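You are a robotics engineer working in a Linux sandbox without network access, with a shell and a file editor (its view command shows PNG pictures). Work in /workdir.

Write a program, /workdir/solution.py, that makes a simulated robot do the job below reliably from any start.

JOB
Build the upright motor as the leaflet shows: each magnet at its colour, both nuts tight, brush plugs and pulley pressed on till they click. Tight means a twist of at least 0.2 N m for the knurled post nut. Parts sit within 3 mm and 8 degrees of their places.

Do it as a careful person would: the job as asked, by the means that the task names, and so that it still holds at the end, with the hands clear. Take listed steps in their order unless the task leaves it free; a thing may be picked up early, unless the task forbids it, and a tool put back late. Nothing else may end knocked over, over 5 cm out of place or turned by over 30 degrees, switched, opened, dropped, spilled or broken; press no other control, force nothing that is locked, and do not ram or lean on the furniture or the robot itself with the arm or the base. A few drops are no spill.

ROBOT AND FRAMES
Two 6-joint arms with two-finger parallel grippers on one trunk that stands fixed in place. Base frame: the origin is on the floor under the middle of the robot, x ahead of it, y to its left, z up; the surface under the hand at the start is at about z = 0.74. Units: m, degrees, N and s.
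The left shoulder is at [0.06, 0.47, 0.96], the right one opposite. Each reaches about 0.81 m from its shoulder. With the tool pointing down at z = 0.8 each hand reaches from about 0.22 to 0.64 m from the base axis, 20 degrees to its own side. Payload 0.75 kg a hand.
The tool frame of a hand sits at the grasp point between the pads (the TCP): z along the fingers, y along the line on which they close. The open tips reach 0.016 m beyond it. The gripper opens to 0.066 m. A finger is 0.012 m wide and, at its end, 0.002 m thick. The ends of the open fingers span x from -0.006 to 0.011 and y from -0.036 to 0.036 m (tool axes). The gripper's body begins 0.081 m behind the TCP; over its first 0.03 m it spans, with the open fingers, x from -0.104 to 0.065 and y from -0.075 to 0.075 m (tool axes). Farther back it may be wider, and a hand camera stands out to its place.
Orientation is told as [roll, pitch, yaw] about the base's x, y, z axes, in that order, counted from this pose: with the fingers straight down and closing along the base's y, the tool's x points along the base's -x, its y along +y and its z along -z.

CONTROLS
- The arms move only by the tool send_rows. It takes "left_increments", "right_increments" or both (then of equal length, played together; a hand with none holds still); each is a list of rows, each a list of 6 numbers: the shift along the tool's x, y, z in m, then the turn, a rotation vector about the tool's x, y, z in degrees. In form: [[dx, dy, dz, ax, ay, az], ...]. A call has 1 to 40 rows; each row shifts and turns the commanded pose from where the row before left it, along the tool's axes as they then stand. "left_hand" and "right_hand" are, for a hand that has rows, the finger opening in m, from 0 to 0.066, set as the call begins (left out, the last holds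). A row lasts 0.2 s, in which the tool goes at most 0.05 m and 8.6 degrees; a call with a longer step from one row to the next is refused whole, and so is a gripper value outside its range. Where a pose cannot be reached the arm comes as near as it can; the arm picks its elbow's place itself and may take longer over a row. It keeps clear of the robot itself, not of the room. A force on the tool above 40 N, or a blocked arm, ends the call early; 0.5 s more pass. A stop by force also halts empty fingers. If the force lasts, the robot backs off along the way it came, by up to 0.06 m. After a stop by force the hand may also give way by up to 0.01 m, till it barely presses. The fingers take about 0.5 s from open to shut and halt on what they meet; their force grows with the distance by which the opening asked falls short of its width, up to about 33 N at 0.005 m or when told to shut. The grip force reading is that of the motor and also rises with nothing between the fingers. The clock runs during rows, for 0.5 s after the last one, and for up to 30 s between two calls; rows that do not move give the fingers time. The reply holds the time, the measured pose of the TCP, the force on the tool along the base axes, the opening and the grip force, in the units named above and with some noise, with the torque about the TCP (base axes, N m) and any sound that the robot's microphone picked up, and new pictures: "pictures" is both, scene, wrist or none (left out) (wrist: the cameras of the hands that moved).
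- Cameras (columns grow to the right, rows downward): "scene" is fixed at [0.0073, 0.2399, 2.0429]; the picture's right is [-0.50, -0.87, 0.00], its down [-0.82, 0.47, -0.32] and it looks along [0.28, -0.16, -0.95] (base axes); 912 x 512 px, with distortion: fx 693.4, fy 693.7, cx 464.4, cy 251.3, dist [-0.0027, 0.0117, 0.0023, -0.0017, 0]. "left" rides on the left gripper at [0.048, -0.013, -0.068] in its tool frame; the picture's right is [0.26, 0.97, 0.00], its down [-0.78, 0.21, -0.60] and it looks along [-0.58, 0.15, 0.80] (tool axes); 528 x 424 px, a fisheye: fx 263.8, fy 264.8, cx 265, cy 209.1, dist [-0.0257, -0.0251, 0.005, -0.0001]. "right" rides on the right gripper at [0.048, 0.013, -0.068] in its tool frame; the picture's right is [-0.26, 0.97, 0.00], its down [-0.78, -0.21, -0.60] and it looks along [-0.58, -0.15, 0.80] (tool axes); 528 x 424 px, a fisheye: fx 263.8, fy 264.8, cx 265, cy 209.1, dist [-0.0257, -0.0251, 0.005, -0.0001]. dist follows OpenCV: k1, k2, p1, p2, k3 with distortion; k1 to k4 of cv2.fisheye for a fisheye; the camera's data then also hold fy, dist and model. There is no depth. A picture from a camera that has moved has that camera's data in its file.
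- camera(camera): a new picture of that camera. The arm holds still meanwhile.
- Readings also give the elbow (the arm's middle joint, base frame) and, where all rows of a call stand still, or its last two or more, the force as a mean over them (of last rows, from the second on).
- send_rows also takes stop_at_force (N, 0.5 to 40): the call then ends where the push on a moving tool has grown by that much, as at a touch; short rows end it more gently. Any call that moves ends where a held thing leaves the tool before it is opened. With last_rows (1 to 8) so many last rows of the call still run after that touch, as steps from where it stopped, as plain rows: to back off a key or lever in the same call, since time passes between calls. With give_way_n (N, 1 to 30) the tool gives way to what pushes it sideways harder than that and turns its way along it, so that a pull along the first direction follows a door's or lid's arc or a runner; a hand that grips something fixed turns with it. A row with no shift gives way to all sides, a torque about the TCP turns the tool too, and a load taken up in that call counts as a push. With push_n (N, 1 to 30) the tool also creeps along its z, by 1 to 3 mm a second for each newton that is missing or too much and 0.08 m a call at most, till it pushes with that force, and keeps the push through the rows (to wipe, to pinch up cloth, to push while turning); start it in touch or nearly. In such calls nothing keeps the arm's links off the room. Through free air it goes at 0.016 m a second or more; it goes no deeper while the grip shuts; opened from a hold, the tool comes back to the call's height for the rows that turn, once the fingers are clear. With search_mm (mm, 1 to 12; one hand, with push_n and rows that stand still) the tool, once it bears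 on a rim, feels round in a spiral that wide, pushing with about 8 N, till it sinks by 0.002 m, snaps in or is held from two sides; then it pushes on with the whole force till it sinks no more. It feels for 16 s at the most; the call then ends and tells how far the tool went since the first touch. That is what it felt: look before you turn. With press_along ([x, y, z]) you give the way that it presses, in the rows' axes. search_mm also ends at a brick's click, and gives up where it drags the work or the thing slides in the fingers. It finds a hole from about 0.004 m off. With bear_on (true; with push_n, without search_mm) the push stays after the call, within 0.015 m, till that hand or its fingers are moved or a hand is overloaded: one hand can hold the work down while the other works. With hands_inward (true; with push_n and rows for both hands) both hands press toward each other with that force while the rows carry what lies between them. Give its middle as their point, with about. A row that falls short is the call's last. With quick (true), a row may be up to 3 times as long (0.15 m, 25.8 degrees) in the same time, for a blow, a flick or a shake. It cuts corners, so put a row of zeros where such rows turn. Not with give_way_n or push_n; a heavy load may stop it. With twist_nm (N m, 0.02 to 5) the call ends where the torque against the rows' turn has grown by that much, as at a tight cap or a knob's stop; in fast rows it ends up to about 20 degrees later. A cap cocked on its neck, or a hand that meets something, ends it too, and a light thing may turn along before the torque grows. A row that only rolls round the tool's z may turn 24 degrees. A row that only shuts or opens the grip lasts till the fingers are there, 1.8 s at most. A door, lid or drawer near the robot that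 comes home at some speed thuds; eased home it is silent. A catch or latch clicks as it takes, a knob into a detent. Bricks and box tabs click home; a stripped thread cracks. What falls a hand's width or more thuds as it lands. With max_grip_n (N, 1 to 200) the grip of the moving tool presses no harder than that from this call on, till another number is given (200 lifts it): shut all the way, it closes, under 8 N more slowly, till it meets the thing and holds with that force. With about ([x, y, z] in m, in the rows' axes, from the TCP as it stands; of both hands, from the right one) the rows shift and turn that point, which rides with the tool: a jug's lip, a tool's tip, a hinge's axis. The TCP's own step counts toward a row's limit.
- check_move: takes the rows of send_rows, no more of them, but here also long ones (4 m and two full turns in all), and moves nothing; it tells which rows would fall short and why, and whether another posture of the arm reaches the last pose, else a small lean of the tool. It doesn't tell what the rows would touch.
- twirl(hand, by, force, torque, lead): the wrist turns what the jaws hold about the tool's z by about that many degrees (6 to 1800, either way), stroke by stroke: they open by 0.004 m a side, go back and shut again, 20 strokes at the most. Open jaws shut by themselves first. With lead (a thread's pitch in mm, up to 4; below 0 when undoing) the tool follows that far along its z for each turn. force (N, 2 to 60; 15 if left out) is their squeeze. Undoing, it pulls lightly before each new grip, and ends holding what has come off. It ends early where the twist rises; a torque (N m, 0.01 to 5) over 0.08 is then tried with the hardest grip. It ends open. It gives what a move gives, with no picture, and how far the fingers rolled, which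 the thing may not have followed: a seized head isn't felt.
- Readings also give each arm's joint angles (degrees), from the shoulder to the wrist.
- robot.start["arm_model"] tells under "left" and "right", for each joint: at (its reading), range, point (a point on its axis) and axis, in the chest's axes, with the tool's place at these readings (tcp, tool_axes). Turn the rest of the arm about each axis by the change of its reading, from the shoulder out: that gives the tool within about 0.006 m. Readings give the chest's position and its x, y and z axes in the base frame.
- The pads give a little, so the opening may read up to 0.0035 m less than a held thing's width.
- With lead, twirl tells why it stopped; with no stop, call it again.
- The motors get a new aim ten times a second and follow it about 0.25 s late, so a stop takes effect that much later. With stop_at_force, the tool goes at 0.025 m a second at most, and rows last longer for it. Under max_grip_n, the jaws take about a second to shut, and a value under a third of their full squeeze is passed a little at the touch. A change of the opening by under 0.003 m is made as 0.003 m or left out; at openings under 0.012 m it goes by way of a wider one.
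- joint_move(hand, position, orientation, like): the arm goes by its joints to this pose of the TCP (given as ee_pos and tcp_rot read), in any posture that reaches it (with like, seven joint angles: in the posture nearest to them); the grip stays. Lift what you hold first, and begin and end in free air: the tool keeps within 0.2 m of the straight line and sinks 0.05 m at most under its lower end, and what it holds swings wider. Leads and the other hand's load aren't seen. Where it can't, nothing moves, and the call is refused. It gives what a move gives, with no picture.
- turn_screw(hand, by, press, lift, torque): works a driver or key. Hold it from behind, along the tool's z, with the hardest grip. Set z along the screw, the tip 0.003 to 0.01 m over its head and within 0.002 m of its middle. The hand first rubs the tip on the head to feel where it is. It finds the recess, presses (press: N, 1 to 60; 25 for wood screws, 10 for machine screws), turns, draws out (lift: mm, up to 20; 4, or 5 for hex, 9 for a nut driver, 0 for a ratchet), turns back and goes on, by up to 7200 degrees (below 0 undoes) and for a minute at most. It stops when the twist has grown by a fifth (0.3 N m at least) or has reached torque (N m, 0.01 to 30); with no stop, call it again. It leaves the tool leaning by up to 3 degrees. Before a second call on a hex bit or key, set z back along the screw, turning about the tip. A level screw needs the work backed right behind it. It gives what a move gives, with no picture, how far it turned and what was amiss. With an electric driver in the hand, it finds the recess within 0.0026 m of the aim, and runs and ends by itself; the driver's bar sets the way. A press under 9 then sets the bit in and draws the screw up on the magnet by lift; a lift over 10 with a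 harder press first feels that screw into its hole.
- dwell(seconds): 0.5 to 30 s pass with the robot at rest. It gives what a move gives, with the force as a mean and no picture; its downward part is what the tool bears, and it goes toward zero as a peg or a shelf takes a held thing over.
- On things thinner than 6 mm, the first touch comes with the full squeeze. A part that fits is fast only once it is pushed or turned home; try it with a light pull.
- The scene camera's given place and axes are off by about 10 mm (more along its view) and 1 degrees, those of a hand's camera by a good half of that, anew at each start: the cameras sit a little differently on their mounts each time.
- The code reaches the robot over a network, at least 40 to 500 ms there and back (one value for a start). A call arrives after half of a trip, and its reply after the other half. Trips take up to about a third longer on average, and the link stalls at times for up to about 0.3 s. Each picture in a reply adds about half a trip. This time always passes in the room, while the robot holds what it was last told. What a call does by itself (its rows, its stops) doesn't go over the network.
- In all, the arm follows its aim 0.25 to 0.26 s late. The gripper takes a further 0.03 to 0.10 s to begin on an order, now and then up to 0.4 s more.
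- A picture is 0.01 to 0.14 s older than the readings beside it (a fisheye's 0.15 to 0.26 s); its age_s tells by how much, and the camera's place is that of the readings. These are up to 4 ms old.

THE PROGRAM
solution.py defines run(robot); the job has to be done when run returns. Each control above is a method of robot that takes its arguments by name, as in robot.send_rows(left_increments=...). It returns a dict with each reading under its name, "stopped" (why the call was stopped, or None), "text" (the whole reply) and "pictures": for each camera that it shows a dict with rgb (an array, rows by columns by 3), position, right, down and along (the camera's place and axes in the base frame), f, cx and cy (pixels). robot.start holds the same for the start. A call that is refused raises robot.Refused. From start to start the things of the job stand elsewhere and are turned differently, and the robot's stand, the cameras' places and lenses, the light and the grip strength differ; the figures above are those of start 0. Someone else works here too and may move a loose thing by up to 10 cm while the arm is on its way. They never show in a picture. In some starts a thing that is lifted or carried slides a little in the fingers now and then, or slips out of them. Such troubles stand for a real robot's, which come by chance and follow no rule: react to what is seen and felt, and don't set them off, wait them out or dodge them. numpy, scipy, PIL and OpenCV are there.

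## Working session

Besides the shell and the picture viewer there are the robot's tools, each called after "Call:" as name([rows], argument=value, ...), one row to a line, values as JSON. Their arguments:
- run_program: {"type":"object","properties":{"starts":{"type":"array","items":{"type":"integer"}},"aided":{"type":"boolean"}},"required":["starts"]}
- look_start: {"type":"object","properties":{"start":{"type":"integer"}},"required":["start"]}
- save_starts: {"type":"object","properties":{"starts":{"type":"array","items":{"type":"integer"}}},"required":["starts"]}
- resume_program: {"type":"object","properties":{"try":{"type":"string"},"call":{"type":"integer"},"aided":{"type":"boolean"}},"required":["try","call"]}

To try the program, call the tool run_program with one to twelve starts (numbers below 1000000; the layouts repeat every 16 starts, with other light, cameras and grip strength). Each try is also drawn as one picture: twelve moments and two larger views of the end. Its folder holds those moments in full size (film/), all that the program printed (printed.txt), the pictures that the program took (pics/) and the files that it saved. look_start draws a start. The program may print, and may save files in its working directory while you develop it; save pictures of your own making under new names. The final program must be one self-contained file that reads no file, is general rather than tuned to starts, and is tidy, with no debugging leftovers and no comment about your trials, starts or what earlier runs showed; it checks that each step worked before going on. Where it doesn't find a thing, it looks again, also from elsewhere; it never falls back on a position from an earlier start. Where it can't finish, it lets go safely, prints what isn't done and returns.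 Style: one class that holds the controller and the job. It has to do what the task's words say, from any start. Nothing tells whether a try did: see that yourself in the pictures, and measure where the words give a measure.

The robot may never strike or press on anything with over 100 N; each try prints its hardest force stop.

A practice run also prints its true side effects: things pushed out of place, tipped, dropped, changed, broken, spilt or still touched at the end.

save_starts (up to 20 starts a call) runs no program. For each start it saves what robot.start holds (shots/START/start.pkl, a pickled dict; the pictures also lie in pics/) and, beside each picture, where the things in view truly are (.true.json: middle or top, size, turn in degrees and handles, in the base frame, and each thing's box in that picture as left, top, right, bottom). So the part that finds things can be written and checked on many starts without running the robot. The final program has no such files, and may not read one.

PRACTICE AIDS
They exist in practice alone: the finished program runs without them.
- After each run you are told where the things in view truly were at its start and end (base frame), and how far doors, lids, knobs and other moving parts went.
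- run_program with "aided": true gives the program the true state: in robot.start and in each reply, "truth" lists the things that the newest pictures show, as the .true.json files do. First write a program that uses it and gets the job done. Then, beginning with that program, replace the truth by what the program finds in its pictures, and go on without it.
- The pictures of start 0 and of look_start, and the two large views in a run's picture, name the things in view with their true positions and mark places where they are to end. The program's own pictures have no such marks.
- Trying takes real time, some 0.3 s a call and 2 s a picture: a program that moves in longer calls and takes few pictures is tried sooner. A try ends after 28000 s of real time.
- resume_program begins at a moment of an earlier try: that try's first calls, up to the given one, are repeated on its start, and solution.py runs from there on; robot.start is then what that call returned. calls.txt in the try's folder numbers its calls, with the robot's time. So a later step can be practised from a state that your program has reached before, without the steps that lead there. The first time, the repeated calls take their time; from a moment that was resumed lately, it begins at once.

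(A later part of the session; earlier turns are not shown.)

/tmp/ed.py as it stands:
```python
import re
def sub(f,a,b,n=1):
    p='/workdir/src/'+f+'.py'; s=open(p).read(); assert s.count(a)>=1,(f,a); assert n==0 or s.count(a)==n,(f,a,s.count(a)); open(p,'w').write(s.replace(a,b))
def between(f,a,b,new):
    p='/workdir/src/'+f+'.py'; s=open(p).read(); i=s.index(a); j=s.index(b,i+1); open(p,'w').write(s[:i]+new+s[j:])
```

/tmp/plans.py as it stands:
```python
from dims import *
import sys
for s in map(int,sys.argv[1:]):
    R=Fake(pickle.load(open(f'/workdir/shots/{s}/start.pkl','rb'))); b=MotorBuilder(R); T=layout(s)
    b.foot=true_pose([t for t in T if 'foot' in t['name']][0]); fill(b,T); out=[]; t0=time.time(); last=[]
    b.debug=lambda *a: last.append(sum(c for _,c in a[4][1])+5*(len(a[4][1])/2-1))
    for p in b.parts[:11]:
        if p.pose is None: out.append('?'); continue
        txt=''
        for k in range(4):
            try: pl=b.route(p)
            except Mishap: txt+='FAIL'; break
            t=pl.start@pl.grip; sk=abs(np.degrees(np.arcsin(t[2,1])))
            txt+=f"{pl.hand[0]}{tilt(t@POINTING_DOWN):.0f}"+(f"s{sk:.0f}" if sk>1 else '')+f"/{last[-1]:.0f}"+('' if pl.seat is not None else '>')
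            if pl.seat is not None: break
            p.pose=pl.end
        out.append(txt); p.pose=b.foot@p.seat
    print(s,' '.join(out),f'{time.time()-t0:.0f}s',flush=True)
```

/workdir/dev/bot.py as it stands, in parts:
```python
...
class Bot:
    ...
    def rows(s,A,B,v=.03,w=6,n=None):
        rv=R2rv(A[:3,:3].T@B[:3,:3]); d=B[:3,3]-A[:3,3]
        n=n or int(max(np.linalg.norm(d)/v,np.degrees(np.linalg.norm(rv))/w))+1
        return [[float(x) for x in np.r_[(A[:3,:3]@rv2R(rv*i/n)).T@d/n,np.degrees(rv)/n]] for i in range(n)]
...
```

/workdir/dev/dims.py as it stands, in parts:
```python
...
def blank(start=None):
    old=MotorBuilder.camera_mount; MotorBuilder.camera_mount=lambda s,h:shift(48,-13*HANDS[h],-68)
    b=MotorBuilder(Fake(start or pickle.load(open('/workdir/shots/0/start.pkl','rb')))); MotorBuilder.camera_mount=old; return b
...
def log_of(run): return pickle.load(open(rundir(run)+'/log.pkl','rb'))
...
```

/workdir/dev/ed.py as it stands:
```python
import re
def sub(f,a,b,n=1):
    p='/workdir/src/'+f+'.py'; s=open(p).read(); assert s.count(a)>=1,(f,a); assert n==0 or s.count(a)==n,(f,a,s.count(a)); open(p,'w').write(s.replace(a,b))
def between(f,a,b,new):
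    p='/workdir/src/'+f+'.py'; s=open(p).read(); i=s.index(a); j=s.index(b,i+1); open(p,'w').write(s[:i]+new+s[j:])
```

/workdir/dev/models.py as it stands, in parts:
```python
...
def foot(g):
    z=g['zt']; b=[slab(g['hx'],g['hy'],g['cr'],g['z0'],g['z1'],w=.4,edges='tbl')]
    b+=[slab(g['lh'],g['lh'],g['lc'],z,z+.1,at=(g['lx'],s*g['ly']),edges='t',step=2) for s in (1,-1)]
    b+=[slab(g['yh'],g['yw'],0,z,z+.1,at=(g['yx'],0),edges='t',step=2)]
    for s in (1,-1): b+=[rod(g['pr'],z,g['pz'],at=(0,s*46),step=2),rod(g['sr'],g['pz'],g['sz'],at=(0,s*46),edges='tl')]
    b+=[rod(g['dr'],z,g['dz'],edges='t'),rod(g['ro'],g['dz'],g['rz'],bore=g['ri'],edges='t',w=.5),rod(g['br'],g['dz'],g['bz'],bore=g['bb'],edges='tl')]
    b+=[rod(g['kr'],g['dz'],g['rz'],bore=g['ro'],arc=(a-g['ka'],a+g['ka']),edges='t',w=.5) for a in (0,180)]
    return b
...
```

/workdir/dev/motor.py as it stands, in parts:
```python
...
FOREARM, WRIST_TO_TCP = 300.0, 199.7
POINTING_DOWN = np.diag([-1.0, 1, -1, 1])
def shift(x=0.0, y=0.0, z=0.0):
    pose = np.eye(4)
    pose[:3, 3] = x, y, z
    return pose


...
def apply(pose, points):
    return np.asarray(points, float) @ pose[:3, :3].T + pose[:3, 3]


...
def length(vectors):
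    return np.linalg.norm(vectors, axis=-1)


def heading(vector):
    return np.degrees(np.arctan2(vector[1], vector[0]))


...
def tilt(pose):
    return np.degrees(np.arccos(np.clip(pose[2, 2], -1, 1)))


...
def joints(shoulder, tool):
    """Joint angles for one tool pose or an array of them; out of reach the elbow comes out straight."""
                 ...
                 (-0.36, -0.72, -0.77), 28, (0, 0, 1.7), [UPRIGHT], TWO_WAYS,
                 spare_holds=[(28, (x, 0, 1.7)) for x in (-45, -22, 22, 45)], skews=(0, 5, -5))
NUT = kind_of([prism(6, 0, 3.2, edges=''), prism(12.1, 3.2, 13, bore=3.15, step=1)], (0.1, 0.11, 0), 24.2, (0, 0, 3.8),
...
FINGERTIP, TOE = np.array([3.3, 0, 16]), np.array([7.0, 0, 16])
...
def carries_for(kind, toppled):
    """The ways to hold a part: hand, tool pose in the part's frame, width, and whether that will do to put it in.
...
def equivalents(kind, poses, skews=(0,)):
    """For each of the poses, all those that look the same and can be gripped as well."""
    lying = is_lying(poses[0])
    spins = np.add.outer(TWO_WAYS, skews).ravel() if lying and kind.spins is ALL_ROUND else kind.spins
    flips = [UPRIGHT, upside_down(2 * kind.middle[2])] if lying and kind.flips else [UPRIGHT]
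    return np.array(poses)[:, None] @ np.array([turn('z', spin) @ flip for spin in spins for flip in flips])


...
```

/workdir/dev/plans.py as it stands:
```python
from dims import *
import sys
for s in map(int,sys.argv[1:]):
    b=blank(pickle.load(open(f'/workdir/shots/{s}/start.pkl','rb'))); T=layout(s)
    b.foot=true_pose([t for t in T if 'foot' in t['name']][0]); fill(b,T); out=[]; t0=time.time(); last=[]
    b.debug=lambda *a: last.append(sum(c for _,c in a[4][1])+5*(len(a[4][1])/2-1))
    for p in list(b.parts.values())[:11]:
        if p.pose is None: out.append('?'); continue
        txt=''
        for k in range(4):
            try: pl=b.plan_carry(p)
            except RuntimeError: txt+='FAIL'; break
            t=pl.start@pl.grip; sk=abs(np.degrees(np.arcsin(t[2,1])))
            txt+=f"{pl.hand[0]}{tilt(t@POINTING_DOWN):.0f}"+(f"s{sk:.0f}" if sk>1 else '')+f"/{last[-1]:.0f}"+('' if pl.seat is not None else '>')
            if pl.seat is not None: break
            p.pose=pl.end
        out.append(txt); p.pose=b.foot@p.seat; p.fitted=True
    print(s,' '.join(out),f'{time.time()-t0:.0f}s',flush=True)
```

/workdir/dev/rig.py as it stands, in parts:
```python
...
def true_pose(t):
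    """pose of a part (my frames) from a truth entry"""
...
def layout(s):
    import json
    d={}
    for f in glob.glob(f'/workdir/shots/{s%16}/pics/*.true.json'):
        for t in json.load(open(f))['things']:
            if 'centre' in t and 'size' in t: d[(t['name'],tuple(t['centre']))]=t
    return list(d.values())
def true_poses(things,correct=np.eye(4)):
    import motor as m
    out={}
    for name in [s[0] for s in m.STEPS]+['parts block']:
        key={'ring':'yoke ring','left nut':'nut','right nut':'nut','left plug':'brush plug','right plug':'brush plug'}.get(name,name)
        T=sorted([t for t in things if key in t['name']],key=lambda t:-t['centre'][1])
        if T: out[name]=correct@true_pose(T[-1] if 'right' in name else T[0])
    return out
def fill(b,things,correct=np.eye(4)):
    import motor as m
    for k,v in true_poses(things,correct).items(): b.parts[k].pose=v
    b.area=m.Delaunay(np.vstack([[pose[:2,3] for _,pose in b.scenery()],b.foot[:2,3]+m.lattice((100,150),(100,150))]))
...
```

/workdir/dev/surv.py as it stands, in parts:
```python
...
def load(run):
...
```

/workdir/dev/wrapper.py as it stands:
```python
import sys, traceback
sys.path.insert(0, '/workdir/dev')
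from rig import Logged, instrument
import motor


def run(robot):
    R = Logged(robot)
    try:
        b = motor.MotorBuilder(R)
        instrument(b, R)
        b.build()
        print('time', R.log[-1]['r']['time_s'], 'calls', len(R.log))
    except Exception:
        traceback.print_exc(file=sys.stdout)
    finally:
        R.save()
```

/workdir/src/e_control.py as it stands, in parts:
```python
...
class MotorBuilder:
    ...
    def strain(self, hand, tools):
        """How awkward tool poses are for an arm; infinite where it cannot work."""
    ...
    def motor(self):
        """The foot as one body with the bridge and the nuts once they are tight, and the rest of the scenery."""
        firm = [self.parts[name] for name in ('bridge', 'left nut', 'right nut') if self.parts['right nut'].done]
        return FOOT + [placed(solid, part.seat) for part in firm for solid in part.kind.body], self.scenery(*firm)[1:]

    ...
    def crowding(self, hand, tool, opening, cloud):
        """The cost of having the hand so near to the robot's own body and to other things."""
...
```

View /workdir/runs/032_start13/pics/000_scene.png

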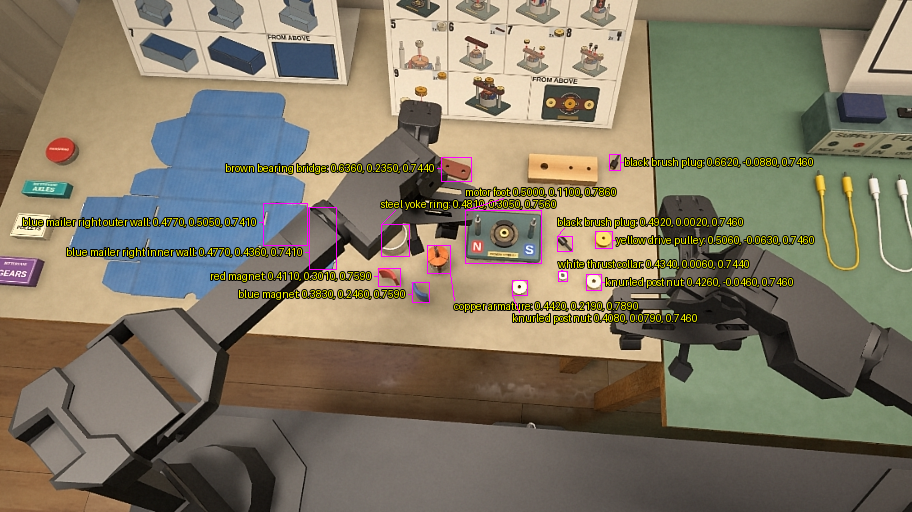

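```bash
cd /workdir && cat > /tmp/t.py <<'E'
from dims import *
s=13
b=blank(pickle.load(open(f'/workdir/shots/{s}/start.pkl','rb'))); T=layout(s)
b.foot=true_pose([t for t in T if 'foot' in t['name']][0]); fill(b,T); p=b.parts['bridge']; rows=[]
for q in list(b.parts.values())[:5]: q.pose=b.foot@q.seat; q.fitted=True
cloud=b.cloud(p)
for c in carries_for(p.kind,False):
    for pose in equivalents(p.kind,[p.pose])[0]:
        t=pose@c.grip; sh=b.arms[c.hand].shoulder; q=joints(sh,t); r=length(apply(t,[0,0,-WRIST_TO_TCP])-sh); r2=length(apply(shift(z=40)@t,[0,0,-WRIST_TO_TCP])-sh)
        if r<610 and q[4]>15: rows.append((q[1],c.hand,round(r),round(r2),q.round(1),apply(c.grip,FINGERTIP).round(),round(tilt(t@POINTING_DOWN)),b.strain(c.hand,t),b.crowding(c.hand,t,36,cloud)))
for r in sorted(rows,key=lambda r:r[0])[:12]: print('  ',*r[1:])
for s in range(16):
    P=true_poses(layout(s)); print(s,P['bridge'][:2,3],round(heading(P['bridge'][:2,0])),[round(length(P['bridge'][:2,3]-a.shoulder[:2])) for a in b.arms.values()], 'far',max((round(min(length(v[:2,3]-a.shoulder[:2]) for a in b.arms.values())),k) for k,v in P.items() if k!='parts block'))
E
./py /tmp/t.py
```

```text
   left 600 601 [-16.6  71.   27.7  -5.1  76.4  90.6] [-45.   0.   2.] 7 inf 0.0
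   left 600 601 [-16.   71.   27.6  -5.1  76.4 -88.8] [45.  0.  2.] 7 inf 0.0
   left 600 601 [-17.8  71.1  27.4   0.2  76.6 -91.8] [45.  0.  2.] 5 inf 0.0
   left 600 601 [-18.4  71.2  27.    0.2  76.7  87.5] [-45.   0.   2.] 5 inf 0.0
   left 600 601 [-18.2  71.3  27.   -4.9  76.5 -91.1] [22.  0.  2.] 7 inf 0.0
   left 600 601 [-17.1  71.4  27.3 -10.2  76.4  91.4] [-22.   0.   2.] 11 inf 0.0
   left 600 601 [-14.9  71.4  27.3 -10.4  76.8  93.6] [-45.   0.   2.] 11 inf 0.0
   left 600 602 [-18.8  71.4  26.7  -4.9  76.7  88.3] [-22.   0.   2.] 7 inf 0.0
   left 600 601 [-16.4  71.5  27.3 -10.3  76.4 -88. ] [22.  0.  2.] 11 inf 0.0
   left 600 601 [-14.2  71.7  26.9 -10.4  77.  -85.8] [45.  0.  2.] 11 inf 0.0
   left 601 602 [-19.6  71.8  26.1   5.4  77.6 -94.8] [45.  0.  2.] 7 inf 0.0
   left 601 602 [-18.5  71.9  26.5 -10.1  76.4 -90.2] [0. 0. 2.] 11 inf 0.0
0 [582. 254.] -86 [565, 892] far (641, 'left plug')
1 [342.   6.] -86 [543, 553] far (675, 'armature')
2 [466. 306.] -100 [438, 876] far (652, 'right plug')
3 [568. 235.] -121 [560, 869] far (612, 'left plug')
4 [448. 233.] -172 [455, 803] far (624, 'right plug')
5 [489. 278.] -129 [470, 862] far (596, 'left nut')
6 [523. 164.] -3 [555, 785] far (609, 'collar')
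7 [493.  92.] -93 [575, 709] far (678, 'collar')
8 [534. 100.] -73 [601, 741] far (601, 'bridge')
9 [572.   7.] -50 [690, 700] far (690, 'bridge')
10 [440. 197.] 168 [468, 768] far (618, 'ring')
11 [417. 231.] -164 [430, 787] far (666, 'ring')
12 [577.  56.] -115 [662, 737] far (662, 'bridge')
13 [636. 235.] -106 [622, 910] far (721, 'right plug')
14 [553.  91.] 136 [622, 747] far (646, 'armature')
15 [535. 179.] -89 [557, 804] far (640, 'right plug')
```

```bash
cd /workdir && ./py - <<'E'
from ed import *
sub('d_parts','skews=(0, 5, -5))','skews=(0, 5, -5, 10, -10))')
E
./build; ./py dev/plans.py 13 12 9 7; ./py dev/fake.py 13 2>&1 | tail -4
cp dev/wrapper.py solution.py
```

```text
13 l5/0 l5/2 l5/3 l10/0 l10/2 l10s10/12>l10/1 l0/0 l20/2 r20/17>l50/9 r43s32/33 r15/6>l10/0 8s
12 l20/2 l25/6 r10/2 l25/3 r10/2 r35/21>l30/4 r15/2 r0/0 r21s8/15>r45/7 r0/11>l40/6 r10/1 11s
9 r15/1 r20/6 r5/2 r0/0 r0/1 l35/9 r10/1 r0/0 r21s8/32 r50/8 r5/0 4s
7 r0/0 r5/3 r15/5 r0/0 r30/7 l35/4 r0/0 r5/0 r21s8/15>r45/7 r10/13>l40/7 r0/0 8s
The motor is built.
time 1044.6000000000024 calls 420
calls 419 time 1045 /tmp/tmpfpt0b8z9
```

Call:
run_program(starts=[13,8,18,16,27,41], aided=true)

```text
start 13: the program ran to its end; ended at 890 s after 317 calls; force stops 0; side effects: none; picture: runs/033_start13/film.png
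truly, at the start (base frame, m): steel yoke ring middle [0.481, 0.305, 0.756], turned 70.0 degrees; red magnet middle [0.411, 0.301, 0.759], turned -25.0 degrees; blue magnet middle [0.383, 0.246, 0.759], turned 140.0 degrees; copper armature middle [0.442, 0.219, 0.789], turned 11.0 degrees; white thrust collar middle [0.434, 0.006, 0.744], turned -47.0 degrees; brown bearing bridge middle [0.636, 0.235, 0.744], turned -106.0 degrees; knurled post nut middle [0.408, 0.079, 0.746], turned -29.0 degrees; knurled post nut middle [0.426, -0.046, 0.746], turned -65.0 degrees; black brush plug middle [0.492, 0.002, 0.746], turned -137.0 degrees; black brush plug middle [0.662, -0.088, 0.746], turned -25.0 degrees; yellow drive pulley middle [0.506, -0.063, 0.746], turned -150.0 degrees; motor foot middle [0.5, 0.11, 0.786], turned -90.0 degrees; blue mailer right inner wall middle [0.477, 0.436, 0.741], turned to 0.0 degrees (shut 90.0, open 0.0); blue mailer right wall top middle [0.477, 0.47, 0.741], turned to 0.0 degrees (shut 90.0, open 0.0); blue mailer right outer wall middle [0.477, 0.505, 0.741], turned to 0.0 degrees (shut 90.0, open 0.0); blue mailer right front ear middle [0.385, 0.513, 0.741], turned to -0.0 degrees (shut 90.0, open 0.0)
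truly, at the end (base frame, m): steel yoke ring middle [0.499, 0.11, 0.77], turned 38.0 degrees; red magnet middle [0.5, 0.123, 0.782], turned 95.0 degrees; blue magnet middle [0.383, 0.246, 0.759], turned 140.0 degrees; copper armature middle [0.442, 0.219, 0.789], turned 11.0 degrees; white thrust collar middle [0.434, 0.006, 0.744], turned -47.0 degrees; brown bearing bridge middle [0.636, 0.235, 0.744], turned -106.0 degrees; knurled post nut middle [0.408, 0.079, 0.746], turned -29.0 degrees; knurled post nut middle [0.426, -0.046, 0.746], turned -65.0 degrees; black brush plug middle [0.492, 0.002, 0.746], turned -137.0 degrees; black brush plug middle [0.662, -0.088, 0.746], turned -25.0 degrees; yellow drive pulley middle [0.506, -0.063, 0.746], turned -150.0 degrees; blue mailer right front ear middle [0.385, 0.513, 0.741], turned to -0.0 degrees (shut 90.0, open 0.0); blue mailer right inner wall middle [0.477, 0.436, 0.741], turned to 0.0 degrees (shut 90.0, open 0.0); blue mailer right wall top middle [0.477, 0.47, 0.741], turned to 0.0 degrees (shut 90.0, open 0.0); blue mailer right outer wall middle [0.477, 0.505, 0.741], turned to 0.0 degrees (shut 90.0, open 0.0); blue mailer front wall middle [0.384, 0.645, 0.741], turned to 0.0 degrees (shut 90.0, open 0.0)
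truly, parts that move: blue mailer right inner wall turns from 90 (shut) to 0 (open) degrees: 0 at the start, 0 to 0 on the way, 0 at the end; blue mailer right wall top turns from 90 (shut) to 0 (open) degrees: 0 at the start, 0 to 0 on the way, 0 at the end; blue mailer right outer wall turns from 90 (shut) to 0 (open) degrees: 0 at the start, 0 to 0 on the way, 0 at the end; blue mailer right front ear turns from 90 (shut) to 0 (open) degrees: -0 at the start, -0 to -0 on the way, -0 at the end; blue mailer front wall turns from 90 (shut) to 0 (open) degrees: 0 at the start, 0 to 0 on the way, 0 at the end; blue mailer right back ear turns from 90 (shut) to 0 (open) degrees: 0 at the start, 0 to 0 on the way, 0 at the end; blue mailer right lid wing turns from 90 (shut) to 0 (open) degrees: 0 at the start, 0 to 0 on the way, 0 at the end
red magnet: the red magnet has turned between the fingers
red magnet: the red magnet has turned between the fingers
red magnet: the red magnet stands 5 mm above its seat
red magnet: the red magnet cannot be made out between the fingers
red magnet: the red magnet is not where it was
red magnet: the red magnet is nowhere to be seen
Not done: red magnet, blue magnet, armature, collar, bridge, left nut, right nut, left plug, right plug, pulley
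time 889.5 calls 318

start 8: the program ran to its end; ended at 1256 s after 381 calls; force stops 0; side effects: none; picture: runs/033_start8/film.png
truly, at the start (base frame, m): steel yoke ring middle [0.409, 0.143, 0.756], turned -75.0 degrees; red magnet middle [0.318, 0.187, 0.759], turned 162.0 degrees; blue magnet middle [0.29, 0.12, 0.759], turned -140.0 degrees; copper armature middle [0.326, -0.274, 0.789], turned -118.0 degrees; white thrust collar middle [0.319, -0.211, 0.744], turned 79.0 degrees; brown bearing bridge middle [0.534, 0.1, 0.744], turned -73.0 degrees; knurled post nut middle [0.273, -0.207, 0.746], turned -55.0 degrees; knurled post nut middle [0.255, -0.136, 0.746], turned -110.0 degrees; black brush plug middle [0.46, 0.052, 0.746], turned 172.0 degrees; black brush plug middle [0.451, -0.183, 0.746], turned 53.0 degrees; yellow drive pulley middle [0.384, -0.23, 0.746], turned -81.0 degrees; motor foot middle [0.4, -0.04, 0.786], turned -90.0 degrees; blue mailer right inner wall middle [0.377, 0.286, 0.741], turned to 0.0 degrees (shut 90.0, open 0.0); blue mailer right wall top middle [0.377, 0.32, 0.741], turned to 0.0 degrees (shut 90.0, open 0.0); blue mailer right outer wall middle [0.377, 0.355, 0.741], turned to 0.0 degrees (shut 90.0, open 0.0); drilled parts block middle [0.535, -0.14, 0.751], turned -90.0 degrees
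truly, at the end (base frame, m): steel yoke ring middle [0.399, -0.04, 0.77], turned -141.0 degrees; red magnet middle [0.399, -0.022, 0.776], turned 91.0 degrees; blue magnet middle [0.26, 0.081, 0.746], turned -49.0 degrees; copper armature middle [0.326, -0.274, 0.789], turned -118.0 degrees; white thrust collar middle [0.319, -0.211, 0.744], turned 79.0 degrees; brown bearing bridge middle [0.534, 0.1, 0.744], turned -73.0 degrees; knurled post nut middle [0.273, -0.207, 0.746], turned -55.0 degrees; knurled post nut middle [0.255, -0.136, 0.746], turned -110.0 degrees; black brush plug middle [0.46, 0.052, 0.746], turned 172.0 degrees; black brush plug middle [0.451, -0.183, 0.746], turned 53.0 degrees; yellow drive pulley middle [0.384, -0.23, 0.746], turned -81.0 degrees; blue mailer right front ear middle [0.285, 0.363, 0.741], turned to -0.0 degrees (shut 90.0, open 0.0); blue mailer front wall middle [0.284, 0.495, 0.741], turned to 0.0 degrees (shut 90.0, open 0.0); blue mailer right outer wall middle [0.377, 0.355, 0.741], turned to 0.0 degrees (shut 90.0, open 0.0); blue mailer middle [0.377, 0.495, 0.741], turned -90.0 degrees; blue mailer right wall top middle [0.377, 0.32, 0.741], turned to 0.0 degrees (shut 90.0, open 0.0)
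truly, parts that move: blue mailer right inner wall turns from 90 (shut) to 0 (open) degrees: 0 at the start, 0 to 0 on the way, 0 at the end; blue mailer right wall top turns from 90 (shut) to 0 (open) degrees: 0 at the start, 0 to 0 on the way, 0 at the end; blue mailer right outer wall turns from 90 (shut) to 0 (open) degrees: 0 at the start, 0 to 0 on the way, 0 at the end; blue mailer right front ear turns from 90 (shut) to 0 (open) degrees: -0 at the start, -0 to -0 on the way, -0 at the end; blue mailer front wall turns from 90 (shut) to 0 (open) degrees: 0 at the start, 0 to 0 on the way, 0 at the end; blue mailer right back ear turns from 90 (shut) to 0 (open) degrees: 0 at the start, 0 to 0 on the way, 0 at the end; blue mailer right lid wing turns from 90 (shut) to 0 (open) degrees: 0 at the start, 0 to 0 on the way, 0 at the end
blue magnet: the blue magnet has turned between the fingers
blue magnet: the blue magnet is not where it was
blue magnet: the blue magnet is nowhere to be seen
blue magnet: the blue magnet is nowhere to be seen
blue magnet: the blue magnet is nowhere to be seen
blue magnet: the blue magnet is nowhere to be seen
Not done: blue magnet, armature, collar, bridge, left nut, right nut, left plug, right plug, pulley
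time 1255.6 calls 382

start 18: the program ran to its end; ended at 1852 s after 709 calls; force stops 0; side effects: none; picture: runs/033_start18/film.png
truly, at the start (base frame, m): steel yoke ring middle [0.55, 0.205, 0.756], turned -104.0 degrees; red magnet middle [0.357, 0.3, 0.759], turned 123.0 degrees; blue magnet middle [0.364, 0.117, 0.759], turned -16.0 degrees; copper armature middle [0.424, -0.112, 0.789], turned -26.0 degrees; white thrust collar middle [0.36, 0.066, 0.744], turned -133.0 degrees; brown bearing bridge middle [0.466, 0.306, 0.744], turned -100.0 degrees; knurled post nut middle [0.305, -0.003, 0.746], turned 36.0 degrees; knurled post nut middle [0.435, -0.026, 0.746], turned 57.0 degrees; black brush plug middle [0.555, 0.101, 0.746], turned 16.0 degrees; black brush plug middle [0.551, -0.062, 0.746], turned 14.0 degrees; yellow drive pulley middle [0.489, -0.112, 0.746], turned 71.0 degrees; blue mailer right inner wall middle [0.427, 0.436, 0.741], turned to 0.0 degrees (shut 90.0, open 0.0); blue mailer right wall top middle [0.427, 0.47, 0.741], turned to 0.0 degrees (shut 90.0, open 0.0); motor foot middle [0.45, 0.11, 0.786], turned -90.0 degrees; blue mailer right outer wall middle [0.427, 0.505, 0.741], turned to 0.0 degrees (shut 90.0, open 0.0); blue mailer right back ear middle [0.519, 0.513, 0.741], turned to 0.0 degrees (shut 90.0, open 0.0)
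truly, at the end (base frame, m): steel yoke ring middle [0.447, 0.11, 0.77], turned -132.0 degrees; red magnet middle [0.446, 0.129, 0.776], turned 90.0 degrees; blue magnet middle [0.447, 0.091, 0.776], turned -89.0 degrees; copper armature middle [0.447, 0.11, 0.804], turned -57.0 degrees; brown bearing bridge middle [0.447, 0.109, 0.819], turned -91.0 degrees; knurled post nut middle [0.448, 0.156, 0.829], turned 41.0 degrees; knurled post nut middle [0.446, 0.064, 0.829], turned 49.0 degrees; black brush plug middle [0.448, 0.124, 0.822], turned 74.0 degrees; black brush plug middle [0.447, 0.095, 0.822], turned -106.0 degrees; yellow drive pulley middle [0.447, 0.11, 0.846], turned 69.0 degrees; blue mailer right inner wall middle [0.427, 0.436, 0.741], turned to 0.0 degrees (shut 90.0, open 0.0); blue mailer right wall top middle [0.427, 0.47, 0.741], turned to 0.0 degrees (shut 90.0, open 0.0); blue mailer right outer wall middle [0.427, 0.505, 0.741], turned to 0.0 degrees (shut 90.0, open 0.0); blue mailer right back ear middle [0.519, 0.513, 0.741], turned to 0.0 degrees (shut 90.0, open 0.0); blue mailer middle [0.427, 0.645, 0.741], turned -90.0 degrees; yellow panel plug middle [0.59, -0.452, 0.746], turned -90.0 degrees
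truly, parts that move: blue mailer right inner wall turns from 90 (shut) to 0 (open) degrees: 0 at the start, 0 to 0 on the way, 0 at the end; blue mailer right wall top turns from 90 (shut) to 0 (open) degrees: 0 at the start, 0 to 0 on the way, 0 at the end; blue mailer right outer wall turns from 90 (shut) to 0 (open) degrees: 0 at the start, 0 to 0 on the way, 0 at the end; blue mailer right back ear turns from 90 (shut) to 0 (open) degrees: 0 at the start, 0 to 0 on the way, 0 at the end; blue mailer right front ear turns from 90 (shut) to 0 (open) degrees: -0 at the start, -0 to -0 on the way, -0 at the end; blue mailer front wall turns from 90 (shut) to 0 (open) degrees: 0 at the start, 0 to 0 on the way, 0 at the end; blue mailer right lid wing turns from 90 (shut) to 0 (open) degrees: 0 at the start, 0 to 0 on the way, 0 at the end
red magnet: the red magnet has turned between the fingers
red magnet: the red magnet has turned between the fingers
red magnet: the red magnet has turned between the fingers
The motor is built.
time 1851.6 calls 710

start 16: the program ran to its end; ended at 1240 s after 386 calls; force stops 0; side effects: none; picture: runs/033_start16/film.png
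truly, at the start (base frame, m): steel yoke ring middle [0.431, 0.235, 0.756], turned 164.0 degrees; red magnet middle [0.285, 0.132, 0.759], turned 174.0 degrees; blue magnet middle [0.29, 0.217, 0.759], turned -110.0 degrees; copper armature middle [0.4, -0.154, 0.789], turned 65.0 degrees; white thrust collar middle [0.383, -0.101, 0.744], turned -161.0 degrees; brown bearing bridge middle [0.582, 0.254, 0.744], turned -86.0 degrees; knurled post nut middle [0.24, -0.024, 0.746], turned -50.0 degrees; knurled post nut middle [0.289, -0.122, 0.746], turned 43.0 degrees; black brush plug middle [0.552, 0.074, 0.746], turned 16.0 degrees; black brush plug middle [0.405, -0.055, 0.746], turned 123.0 degrees; yellow drive pulley middle [0.454, -0.107, 0.746], turned -49.0 degrees; motor foot middle [0.4, 0.06, 0.786], turned -90.0 degrees; drilled parts block middle [0.535, -0.04, 0.751], turned -90.0 degrees; blue mailer right inner wall middle [0.377, 0.386, 0.741], turned to 0.0 degrees (shut 90.0, open 0.0); blue mailer right wall top middle [0.377, 0.42, 0.741], turned to 0.0 degrees (shut 90.0, open 0.0); blue mailer right outer wall middle [0.377, 0.455, 0.741], turned to 0.0 degrees (shut 90.0, open 0.0)
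truly, at the end (base frame, m): steel yoke ring middle [0.4, 0.061, 0.77], turned 141.0 degrees; red magnet middle [0.4, 0.077, 0.78], turned 89.0 degrees; blue magnet middle [0.29, 0.217, 0.759], turned -110.0 degrees; copper armature middle [0.4, -0.154, 0.789], turned 65.0 degrees; white thrust collar middle [0.383, -0.101, 0.744], turned -161.0 degrees; brown bearing bridge middle [0.582, 0.254, 0.744], turned -86.0 degrees; knurled post nut middle [0.24, -0.024, 0.746], turned -50.0 degrees; knurled post nut middle [0.289, -0.122, 0.746], turned 43.0 degrees; black brush plug middle [0.552, 0.074, 0.746], turned 16.0 degrees; black brush plug middle [0.405, -0.055, 0.746], turned 123.0 degrees; yellow drive pulley middle [0.454, -0.107, 0.746], turned -49.0 degrees; blue mailer right front ear middle [0.285, 0.463, 0.741], turned to -0.0 degrees (shut 90.0, open 0.0); blue mailer right wall top middle [0.377, 0.42, 0.741], turned to 0.0 degrees (shut 90.0, open 0.0); blue mailer right inner wall middle [0.377, 0.386, 0.741], turned to 0.0 degrees (shut 90.0, open 0.0); blue mailer right outer wall middle [0.377, 0.455, 0.741], turned to 0.0 degrees (shut 90.0, open 0.0); blue mailer right back ear middle [0.469, 0.463, 0.741], turned to 0.0 degrees (shut 90.0, open 0.0)
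truly, parts that move: blue mailer right inner wall turns from 90 (shut) to 0 (open) degrees: 0 at the start, 0 to 0 on the way, 0 at the end; blue mailer right wall top turns from 90 (shut) to 0 (open) degrees: 0 at the start, 0 to 0 on the way, 0 at the end; blue mailer right outer wall turns from 90 (shut) to 0 (open) degrees: 0 at the start, 0 to 0 on the way, 0 at the end; blue mailer right front ear turns from 90 (shut) to 0 (open) degrees: -0 at the start, -0 to -0 on the way, -0 at the end; blue mailer right back ear turns from 90 (shut) to 0 (open) degrees: 0 at the start, 0 to 0 on the way, 0 at the end; blue mailer right lid wing turns from 90 (shut) to 0 (open) degrees: 0 at the start, 0 to 0 on the way, 0 at the end
red magnet: the red magnet has turned between the fingers
red magnet: the red magnet is not on its seat
red magnet: the red magnet is nowhere to be seen
red magnet: the red magnet is nowhere to be seen
red magnet: the red magnet is nowhere to be seen
red magnet: the red magnet is nowhere to be seen
Not done: red magnet, blue magnet, armature, collar, bridge, left nut, right nut, left plug, right plug, pulley
time 1239.9 calls 387

start 27: the program ran to its end; ended at 1202 s after 353 calls; force stops 0; side effects: none; picture: runs/033_start27/film.png
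truly, at the start (base frame, m): steel yoke ring middle [0.603, 0.085, 0.756], turned 129.0 degrees; red magnet middle [0.378, 0.295, 0.759], turned -155.0 degrees; blue magnet middle [0.307, 0.132, 0.759], turned 86.0 degrees; copper armature middle [0.345, -0.036, 0.789], turned 137.0 degrees; white thrust collar middle [0.321, 0.205, 0.744], turned 12.0 degrees; brown bearing bridge middle [0.417, 0.231, 0.744], turned -164.0 degrees; knurled post nut middle [0.364, 0.12, 0.746], turned 50.0 degrees; knurled post nut middle [0.31, -0.127, 0.746], turned 152.0 degrees; black brush plug middle [0.488, -0.074, 0.746], turned -166.0 degrees; black brush plug middle [0.438, -0.15, 0.746], turned 13.0 degrees; yellow drive pulley middle [0.365, -0.041, 0.746], turned 64.0 degrees; motor foot middle [0.45, 0.06, 0.786], turned -90.0 degrees; drilled parts block middle [0.585, -0.04, 0.751], turned -90.0 degrees; blue mailer right inner wall middle [0.427, 0.386, 0.741], turned to 0.0 degrees (shut 90.0, open 0.0); blue mailer right wall top middle [0.427, 0.42, 0.741], turned to 0.0 degrees (shut 90.0, open 0.0); blue mailer right front ear middle [0.335, 0.463, 0.741], turned to -0.0 degrees (shut 90.0, open 0.0)
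truly, at the end (base frame, m): steel yoke ring middle [0.45, 0.061, 0.77], turned 82.0 degrees; red magnet middle [0.444, 0.068, 0.78], turned 124.0 degrees; blue magnet middle [0.307, 0.132, 0.759], turned 86.0 degrees; copper armature middle [0.345, -0.036, 0.789], turned 137.0 degrees; white thrust collar middle [0.321, 0.205, 0.744], turned 12.0 degrees; brown bearing bridge middle [0.417, 0.231, 0.744], turned -164.0 degrees; knurled post nut middle [0.364, 0.12, 0.746], turned 50.0 degrees; knurled post nut middle [0.31, -0.127, 0.746], turned 152.0 degrees; black brush plug middle [0.488, -0.074, 0.746], turned -166.0 degrees; black brush plug middle [0.438, -0.15, 0.746], turned 13.0 degrees; yellow drive pulley middle [0.365, -0.041, 0.746], turned 64.0 degrees; blue mailer right front ear middle [0.335, 0.463, 0.741], turned to -0.0 degrees (shut 90.0, open 0.0); blue mailer right wall top middle [0.427, 0.42, 0.741], turned to 0.0 degrees (shut 90.0, open 0.0); blue mailer right inner wall middle [0.427, 0.386, 0.741], turned to 0.0 degrees (shut 90.0, open 0.0); blue mailer right outer wall middle [0.427, 0.455, 0.741], turned to 0.0 degrees (shut 90.0, open 0.0); blue mailer front wall middle [0.334, 0.595, 0.741], turned to 0.0 degrees (shut 90.0, open 0.0)
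truly, parts that move: blue mailer right inner wall turns from 90 (shut) to 0 (open) degrees: 0 at the start, 0 to 0 on the way, 0 at the end; blue mailer right wall top turns from 90 (shut) to 0 (open) degrees: 0 at the start, 0 to 0 on the way, 0 at the end; blue mailer right front ear turns from 90 (shut) to 0 (open) degrees: -0 at the start, -0 to -0 on the way, -0 at the end; blue mailer right outer wall turns from 90 (shut) to 0 (open) degrees: 0 at the start, 0 to 0 on the way, 0 at the end; blue mailer front wall turns from 90 (shut) to 0 (open) degrees: 0 at the start, 0 to 0 on the way, 0 at the end; blue mailer right back ear turns from 90 (shut) to 0 (open) degrees: 0 at the start, 0 to 0 on the way, 0 at the end; blue mailer right lid wing turns from 90 (shut) to 0 (open) degrees: 0 at the start, 0 to 0 on the way, 0 at the end
red magnet: the red magnet is not between the fingers any more
red magnet: the red magnet is nowhere to be seen
red magnet: the red magnet is nowhere to be seen
red magnet: the red magnet is not where it was
red magnet: the red magnet is nowhere to be seen
red magnet: the red magnet is nowhere to be seen
Not done: red magnet, blue magnet, armature, collar, bridge, left nut, right nut, left plug, right plug, pulley
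time 1201.8 calls 354

start 41: the program ran to its end; ended at 2129 s after 696 calls; force stops 0; side effects: none; picture: runs/033_start41/film.png
truly, at the start (base frame, m): steel yoke ring middle [0.413, 0.035, 0.756], turned -66.0 degrees; red magnet middle [0.321, 0.116, 0.759], turned 63.0 degrees; blue magnet middle [0.295, -0.019, 0.759], turned 26.0 degrees; copper armature middle [0.357, -0.229, 0.789], turned -50.0 degrees; white thrust collar middle [0.295, -0.169, 0.744], turned -121.0 degrees; brown bearing bridge middle [0.572, 0.007, 0.744], turned -50.0 degrees; knurled post nut middle [0.311, -0.116, 0.746], turned -106.0 degrees; knurled post nut middle [0.385, -0.298, 0.746], turned -3.0 degrees; black brush plug middle [0.478, -0.191, 0.746], turned -141.0 degrees; black brush plug middle [0.468, -0.315, 0.746], turned -63.0 degrees; yellow drive pulley middle [0.429, -0.247, 0.746], turned 14.0 degrees; motor foot middle [0.45, -0.09, 0.786], turned -90.0 degrees; blue mailer right inner wall middle [0.427, 0.236, 0.741], turned to 0.0 degrees (shut 90.0, open 0.0); blue mailer right wall top middle [0.427, 0.27, 0.741], turned to 0.0 degrees (shut 90.0, open 0.0); drilled parts block middle [0.585, -0.19, 0.751], turned -90.0 degrees; blue mailer right front ear middle [0.335, 0.313, 0.741], turned to -0.0 degrees (shut 90.0, open 0.0)
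truly, at the end (base frame, m): steel yoke ring middle [0.445, -0.091, 0.77], turned -88.0 degrees; red magnet middle [0.447, -0.072, 0.776], turned 84.0 degrees; blue magnet middle [0.445, -0.11, 0.776], turned -91.0 degrees; copper armature middle [0.446, -0.091, 0.804], turned -9.0 degrees; brown bearing bridge middle [0.446, -0.092, 0.819], turned -90.0 degrees; knurled post nut middle [0.446, -0.137, 0.829], turned -133.0 degrees; knurled post nut middle [0.446, -0.045, 0.829], turned -41.0 degrees; black brush plug middle [0.446, -0.106, 0.822], turned 75.0 degrees; black brush plug middle [0.446, -0.077, 0.822], turned -90.0 degrees; yellow drive pulley middle [0.446, -0.091, 0.846], turned 29.0 degrees; blue mailer front wall middle [0.334, 0.445, 0.741], turned to 0.0 degrees (shut 90.0, open 0.0); blue mailer right front ear middle [0.335, 0.313, 0.741], turned to -0.0 degrees (shut 90.0, open 0.0); blue mailer middle [0.427, 0.445, 0.741], turned -90.0 degrees; blue mailer left front ear middle [0.335, 0.577, 0.741], turned to -0.0 degrees (shut 90.0, open 0.0); blue mailer right outer wall middle [0.427, 0.305, 0.741], turned to 0.0 degrees (shut 90.0, open 0.0); blue mailer right wall top middle [0.427, 0.27, 0.741], turned to 0.0 degrees (shut 90.0, open 0.0)
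truly, parts that move: blue mailer right inner wall turns from 90 (shut) to 0 (open) degrees: 0 at the start, 0 to 0 on the way, 0 at the end; blue mailer right wall top turns from 90 (shut) to 0 (open) degrees: 0 at the start, 0 to 0 on the way, 0 at the end; blue mailer right front ear turns from 90 (shut) to 0 (open) degrees: -0 at the start, -0 to -0 on the way, -0 at the end; blue mailer right outer wall turns from 90 (shut) to 0 (open) degrees: 0 at the start, 0 to 0 on the way, 0 at the end; blue mailer front wall turns from 90 (shut) to 0 (open) degrees: 0 at the start, 0 to 0 on the way, 0 at the end; blue mailer left front ear turns from 90 (shut) to 0 (open) degrees: -0 at the start, -0 to -0 on the way, -0 at the end; blue mailer right back ear turns from 90 (shut) to 0 (open) degrees: 0 at the start, 0 to 0 on the way, 0 at the end; blue mailer right lid wing turns from 90 (shut) to 0 (open) degrees: 0 at the start, 0 to 0 on the way, 0 at the end
blue magnet: the blue magnet has turned between the fingers
bridge: the bridge cannot be made out between the fingers
The motor is built.
time 2129.1 calls 697
```

```bash
cd /workdir; for r in 033_start13 033_start16; do echo == $r; W=175 dev/g $r 60 135 'route|held|host|dry|peck|lower|MISH|DONE|placed|shut' | head -48; done
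```

```text
== 033_start13
62 held sup 0.81 n 271 [0. -0.03 0.03 -0.02 -0.03 -0.] loose [0. -0.02 0.08] slide -0.0
63 dry [-0.46 -0.18 5.63]
64 peck 22.28 [0. 0.] [-0.99 -0.16 -6.] [-0.8, 0.4, 2.5] 56.6
65 lower 10.48 [-0.5 -0.52 3.11] [-0.4, 0.4, 7.0]
68 placed sup 0.89 n 191 [-0.52 -0.38 -0.29 0.11 -0.01 0.]
68 DONE ring t=210 [('steel yok', [500, 109, 770], 24.0, 0), ('brown bea', [636, 235, 744], -106.0, 0), ('motor foo', [500, 110, 786], -90.0, 0)]
68 route red magnet [('l', 0.0), ('l', 1.7)] 5.0 1.05 36.8
75 shut 35.5 32.9
77 held sup 0.73 n 127 [0.15 -0.29 0.03 0.19 -0.01 0.25] loose [0.13 0.1 1.56] slide -0.0
81 held sup 0.75 n 128 [-0.1 0.14 0.04 0.04 -0.01 -0.05] loose [-0.09 0.38 0.42] slide -0.0
81 host sup 0.96 n 127 ring [-0.2 -0.66 0.02 0. -0. 0.]
85 held sup 0.78 n 129 [0.01 0.06 0.03 -0.01 -0.01 -0.15] loose [0.02 0.25 -0.03] slide -0.0
85 host sup 0.96 n 124 ring [-0.22 -0.57 0.03 0. -0. 0.]
86 dry [0.47 -0.42 7.12]
87 peck 45.35 [0. 0.] [0.2 -0.26 -5.05] [2.4, -0.6, 1.8] 35.5
88 lower 25.44 [-1.41 -3.49 1.05] [2.0, -1.9, 1.8]
89 dry [-1.33 0.36 2.05]
90 peck 22.44 [0. 0.] [-0.04 -0.72 -0.14] [-2.1, 0.2, 8.2] 35.5
91 peck 22.44 [0. 0.6] [0.98 0.01 -0.36] [2.4, -1.7, 9.0] 35.5
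92 peck 22.44 [-0.3 0.9] [-0.29 1.12 -0.47] [-1.9, 2.1, 8.1] 35.2
96 held sup 0.76 n 153 [1.08 0.02 0.02 -0.43 13.39 -2.18] loose [1.03 0.16 0.2] slide -0.0
96 host sup 0.96 n 116 ring [-0.15 -0.59 0.07 0. -0. -0.]
100 held sup 0.77 n 154 [-0.13 0.16 0.04 0.43 0.17 0.07] loose [-0.2 0.43 0.61] slide 0.0
100 host sup 0.87 n 135 ring [-0.29 -0.23 -0.23 -0. -0. -0.]
100 MISHAP the red magnet has turned between the fingers
103 held sup 0.84 n 152 [0.03 -0.02 0.04 -0.39 -0.6 -0.12] loose [0.01 0.05 -0.32] slide 0.0
107 route red magnet [('l', 0.3), ('l', 2.6)] 15.0 11.0 36.8
115 shut 35.5 33.2
117 held sup 0.86 n 99 [0.4 -0.25 0.01 0.06 0.01 0.28] loose [0.38 -0.13 0.68] slide -0.0
121 held sup 0.81 n 98 [0.05 -0.07 0.01 0.05 0.01 0.2] loose [0.03 0.1 0.52] slide -0.0
121 host sup 0.89 n 122 ring [-0.1 -0.49 0.07 0. -0. -0.]
124 held sup 0.85 n 98 [0.02 0. 0. -0.01 0.01 0.12] loose [0.01 0.15 -0.07] slide 0.0
124 host sup 0.96 n 119 ring [-0.11 -0.45 -0.04 0. -0. 0.]
125 dry [-0.75 0.07 6.17]
126 peck 45.09 [0. 0.] [-0.53 -0.82 -4.36] [1.5, -0.3, 1.7] 35.5
127 lower 25.17 [-2.94 -4.14 -0.11] [1.4, -2.0, 2.2]
128 dry [-1.27 -2.07 2.58]
129 dry [-0.94 0.18 2.51]
130 peck 22.17 [0. 0.] [1.49 -1.31 0.16] [-0.7, 1.2, 8.5] 35.5
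131 peck 22.17 [0. 0.3] [0.51 0.01 0.04] [-1.1, 1.0, 8.3] 35.5
132 peck 22.17 [-0.3 0.3] [-0.31 0.95 -0.42] [-2.6, 1.9, 8.5] 35.5
== 033_start16
61 held sup 0.85 n 270 [-0.01 0.01 -0.05 0.03 -0.04 -0.02] loose [-0. 0. 0.22] slide -0.0
62 dry [-0.54 -1.34 6.41]
63 peck 23.45 [0. 0.] [0.61 -1.86 -4.1] [1.0, -0.9, 0.8] 57.0
64 lower 11.65 [0.21 -0.45 4.47] [0.0, 0.8, 8.0]
67 placed sup 0.88 n 240 [0.18 -0.21 0.11 0.11 -0.02 0.]
67 DONE ring t=214 [('steel yok', [400, 60, 770], 133.0, 0), ('brown bea', [582, 254, 744], -86.0, 0), ('motor foo', [400, 60, 786], -90.0, 0)]
67 route red magnet [('l', 0.2), ('l', 1.0)] 5.0 0.97 36.8
74 shut 35.5 33.4
76 held sup 0.87 n 105 [-0. 0.37 0. -0.19 -0.01 0.11] loose [-0. 0.38 0.11] slide -0.0
80 held sup 0.81 n 106 [-0.01 0.02 -0.02 -0.18 0. -0.02] loose [-0.04 -0.03 -0.52] slide 0.0
80 host sup 0.85 n 159 ring [0.47 -0.16 0.18 -0. 0. 0.]
83 held sup 0.84 n 106 [-0.01 0.01 -0.02 -0.08 0.01 -0.09] loose [-0.04 -0.06 -0.32] slide 0.0
83 host sup 0.88 n 168 ring [0.5 -0.2 0.29 -0. 0. 0.]
84 dry [0.58 0.32 6.75]
85 peck 45.94 [0. 0.] [0.86 -0.77 -5.05] [0.9, -1.0, 2.2] 35.5
86 lower 26.03 [-0.5 -1.74 0.09] [0.8, -2.9, 1.3]
87 dry [0.47 1.36 2.59]
88 peck 23.03 [0. 0.] [1.18 -0.36 -0.61] [-0.5, -0.9, 10.2] 35.2
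89 peck 23.03 [-0.3 0.3] [0. 0.05 -0.58] [-0.5, 0.3, 10.6] 35.2
90 peck 23.03 [-0.3 0.6] [-0.01 0.57 -0.7] [0.6, -0.7, 10.8] 35.2
93 held sup 0.77 n 95 [-0.9 0.01 0.01 -1.52 -10.21 -1.83] loose [-0.91 0.01 -0.44] slide 0.0
93 host sup 0.85 n 163 ring [-0.32 0.51 0.2 -0. 0. 0.]
98 held sup 0.87 n 95 [0.05 -0.07 -0. -0.17 -0.21 -0.07] loose [0.05 -0.12 0.38] slide -0.0
98 host sup 0.88 n 168 ring [-0.3 0.31 0.29 0. 0. 0.]
99 dry [-0.25 0.31 5.24]
100 peck 45.9 [0. 0.] [0.32 -0.51 -4.31] [1.1, -1.1, 1.5] 35.2
101 lower 25.99 [-1.6 -2.63 0.16] [0.4, -0.9, 2.4]
102 dry [-0.43 -0.76 2.9]
103 peck 22.99 [0. 0.] [0.4 -1.32 -0.18] [0.6, -1.6, 10.3] 35.2
104 peck 22.99 [0. 0.6] [-0.61 -0.12 -0.27] [-0.5, 0.2, 11.0] 35.2
105 peck 22.99 [0.3 1.2] [0.54 0.26 -0.34] [1.9, -3.3, 12.1] 35.2
106 peck 22.99 [0. 1.8] [-0.34 1.97 -0.79] [-0.5, -1.1, 10.8] 35.2
110 held sup 0.82 n 98 [-1.08 -0.19 0.01 -1.76 -11.98 -3.16] loose [-0.96 0.78 0.06] slide 0.0
110 host sup 0.87 n 176 ring [-0.16 0.86 0.35 0. 0. 0.]
113 held sup 0.83 n 98 [0.08 -0.1 0. 0.16 -0.37 -0.1] loose [0.08 -0.1 0.33] slide -0.0
113 host sup 0.82 n 144 ring [-0.11 0.52 0.17 -0.01 -0. 0.]
113 MISHAP the red magnet has turned between the fingers
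116 held sup 0.91 n 97 [-0. 0.07 0. 0.22 -0.28 -0.01] loose [0. 0.1 0.39] slide -0.0
120 route red magnet [('l', 0.2), ('l', 2.0)] 5.0 9.01 36.8
128 shut 35.5 32.8
130 held sup 0.96 n 97 [0.04 0.22 -0.01 -0.06 -0. 0.06] loose [0.03 0.19 -0.24] slide 0.0
134 held sup 0.84 n 97 [0.04 0.03 -0.02 0.05 0.01 -0.13] loose [-0.02 -0.06 -0.69] slide 0.0
134 host sup 0.88 n 165 ring [-0.2 0.82 0.27 0. 0. 0.]
```

```bash
cd /workdir && cat > dev/mag.py <<'E'
"""mag.py RUN a z: magnet truth per call"""
from dims import *
L=log_of(sys.argv[1])
for n in range(int(sys.argv[2]),int(sys.argv[3])+1):
    r=L[n]['r']; T={t['name']:t for t in r.get('truth',[])}
    print(n,'pic' if r.get('pictures') else '   ',[(k[:4],(np.array(t['centre'])*1e3).round(1).tolist(),t['yaw'],t.get('tilt'),t['size']) for k,t in T.items() if ('magnet' in k or 'ring' in k) and t['centre'][2]>.765])
print(T.get('red magnet'))
E
./py dev/mag.py 033_start13 84 96
```

```text
84     [('stee', [500.0, 109.0, 770.0], 24.0, 0, [0.058, 0.058, 0.032]), ('red ', [499.0, 126.0, 813.0], 91.0, 4, [0.012, 0.037, 0.039])]
85 pic [('stee', [500.0, 109.0, 770.0], 24.0, 0, [0.058, 0.058, 0.032]), ('red ', [499.0, 126.0, 812.0], 91.0, 4, [0.012, 0.037, 0.039])]
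86     [('stee', [500.0, 109.0, 770.0], 24.0, 0, [0.058, 0.058, 0.032]), ('red ', [500.0, 126.0, 813.0], 91.0, 4, [0.012, 0.037, 0.039])]
87     [('stee', [500.0, 109.0, 770.0], 24.0, 0, [0.058, 0.058, 0.032]), ('red ', [499.0, 126.0, 801.0], 91.0, 4, [0.012, 0.037, 0.039])]
88     [('stee', [499.0, 110.0, 770.0], 24.0, 0, [0.058, 0.058, 0.032]), ('red ', [498.0, 128.0, 787.0], 90.0, 4, [0.012, 0.037, 0.039])]
89     [('stee', [499.0, 110.0, 770.0], 28.0, 0, [0.058, 0.058, 0.032]), ('red ', [499.0, 129.0, 785.0], 91.0, 6, [0.012, 0.037, 0.039])]
90     [('stee', [499.0, 110.0, 770.0], 31.0, 0, [0.058, 0.058, 0.032]), ('red ', [500.0, 127.0, 783.0], 92.0, 9, [0.012, 0.037, 0.039])]
91     [('stee', [500.0, 111.0, 770.0], 33.0, 0, [0.058, 0.058, 0.032]), ('red ', [500.0, 128.0, 783.0], 92.0, 8, [0.012, 0.037, 0.039])]
92     [('stee', [500.0, 111.0, 770.0], 34.0, 0, [0.058, 0.058, 0.032]), ('red ', [499.0, 128.0, 783.0], 92.0, 10, [0.012, 0.037, 0.039])]
93     [('stee', [500.0, 110.0, 770.0], 34.0, 0, [0.058, 0.058, 0.032]), ('red ', [503.0, 123.0, 830.0], 92.0, 10, [0.012, 0.037, 0.039])]
94     [('stee', [500.0, 110.0, 770.0], 34.0, 0, [0.058, 0.058, 0.032]), ('red ', [500.0, 123.0, 821.0], 93.0, 10, [0.012, 0.037, 0.039])]
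95     [('stee', [500.0, 110.0, 770.0], 34.0, 0, [0.058, 0.058, 0.032]), ('red ', [500.0, 123.0, 819.0], 93.0, 10, [0.012, 0.037, 0.039])]
96 pic [('stee', [500.0, 110.0, 770.0], 34.0, 0, [0.058, 0.058, 0.032]), ('red ', [500.0, 123.0, 818.0], 93.0, 10, [0.012, 0.037, 0.039])]
{'name': 'red magnet', 'centre': [0.5, 0.123, 0.818], 'size': [0.012, 0.037, 0.039], 'yaw': 93.0, 'tilt': 10, 'foot_top_z': [0.798, 0.839]}
```

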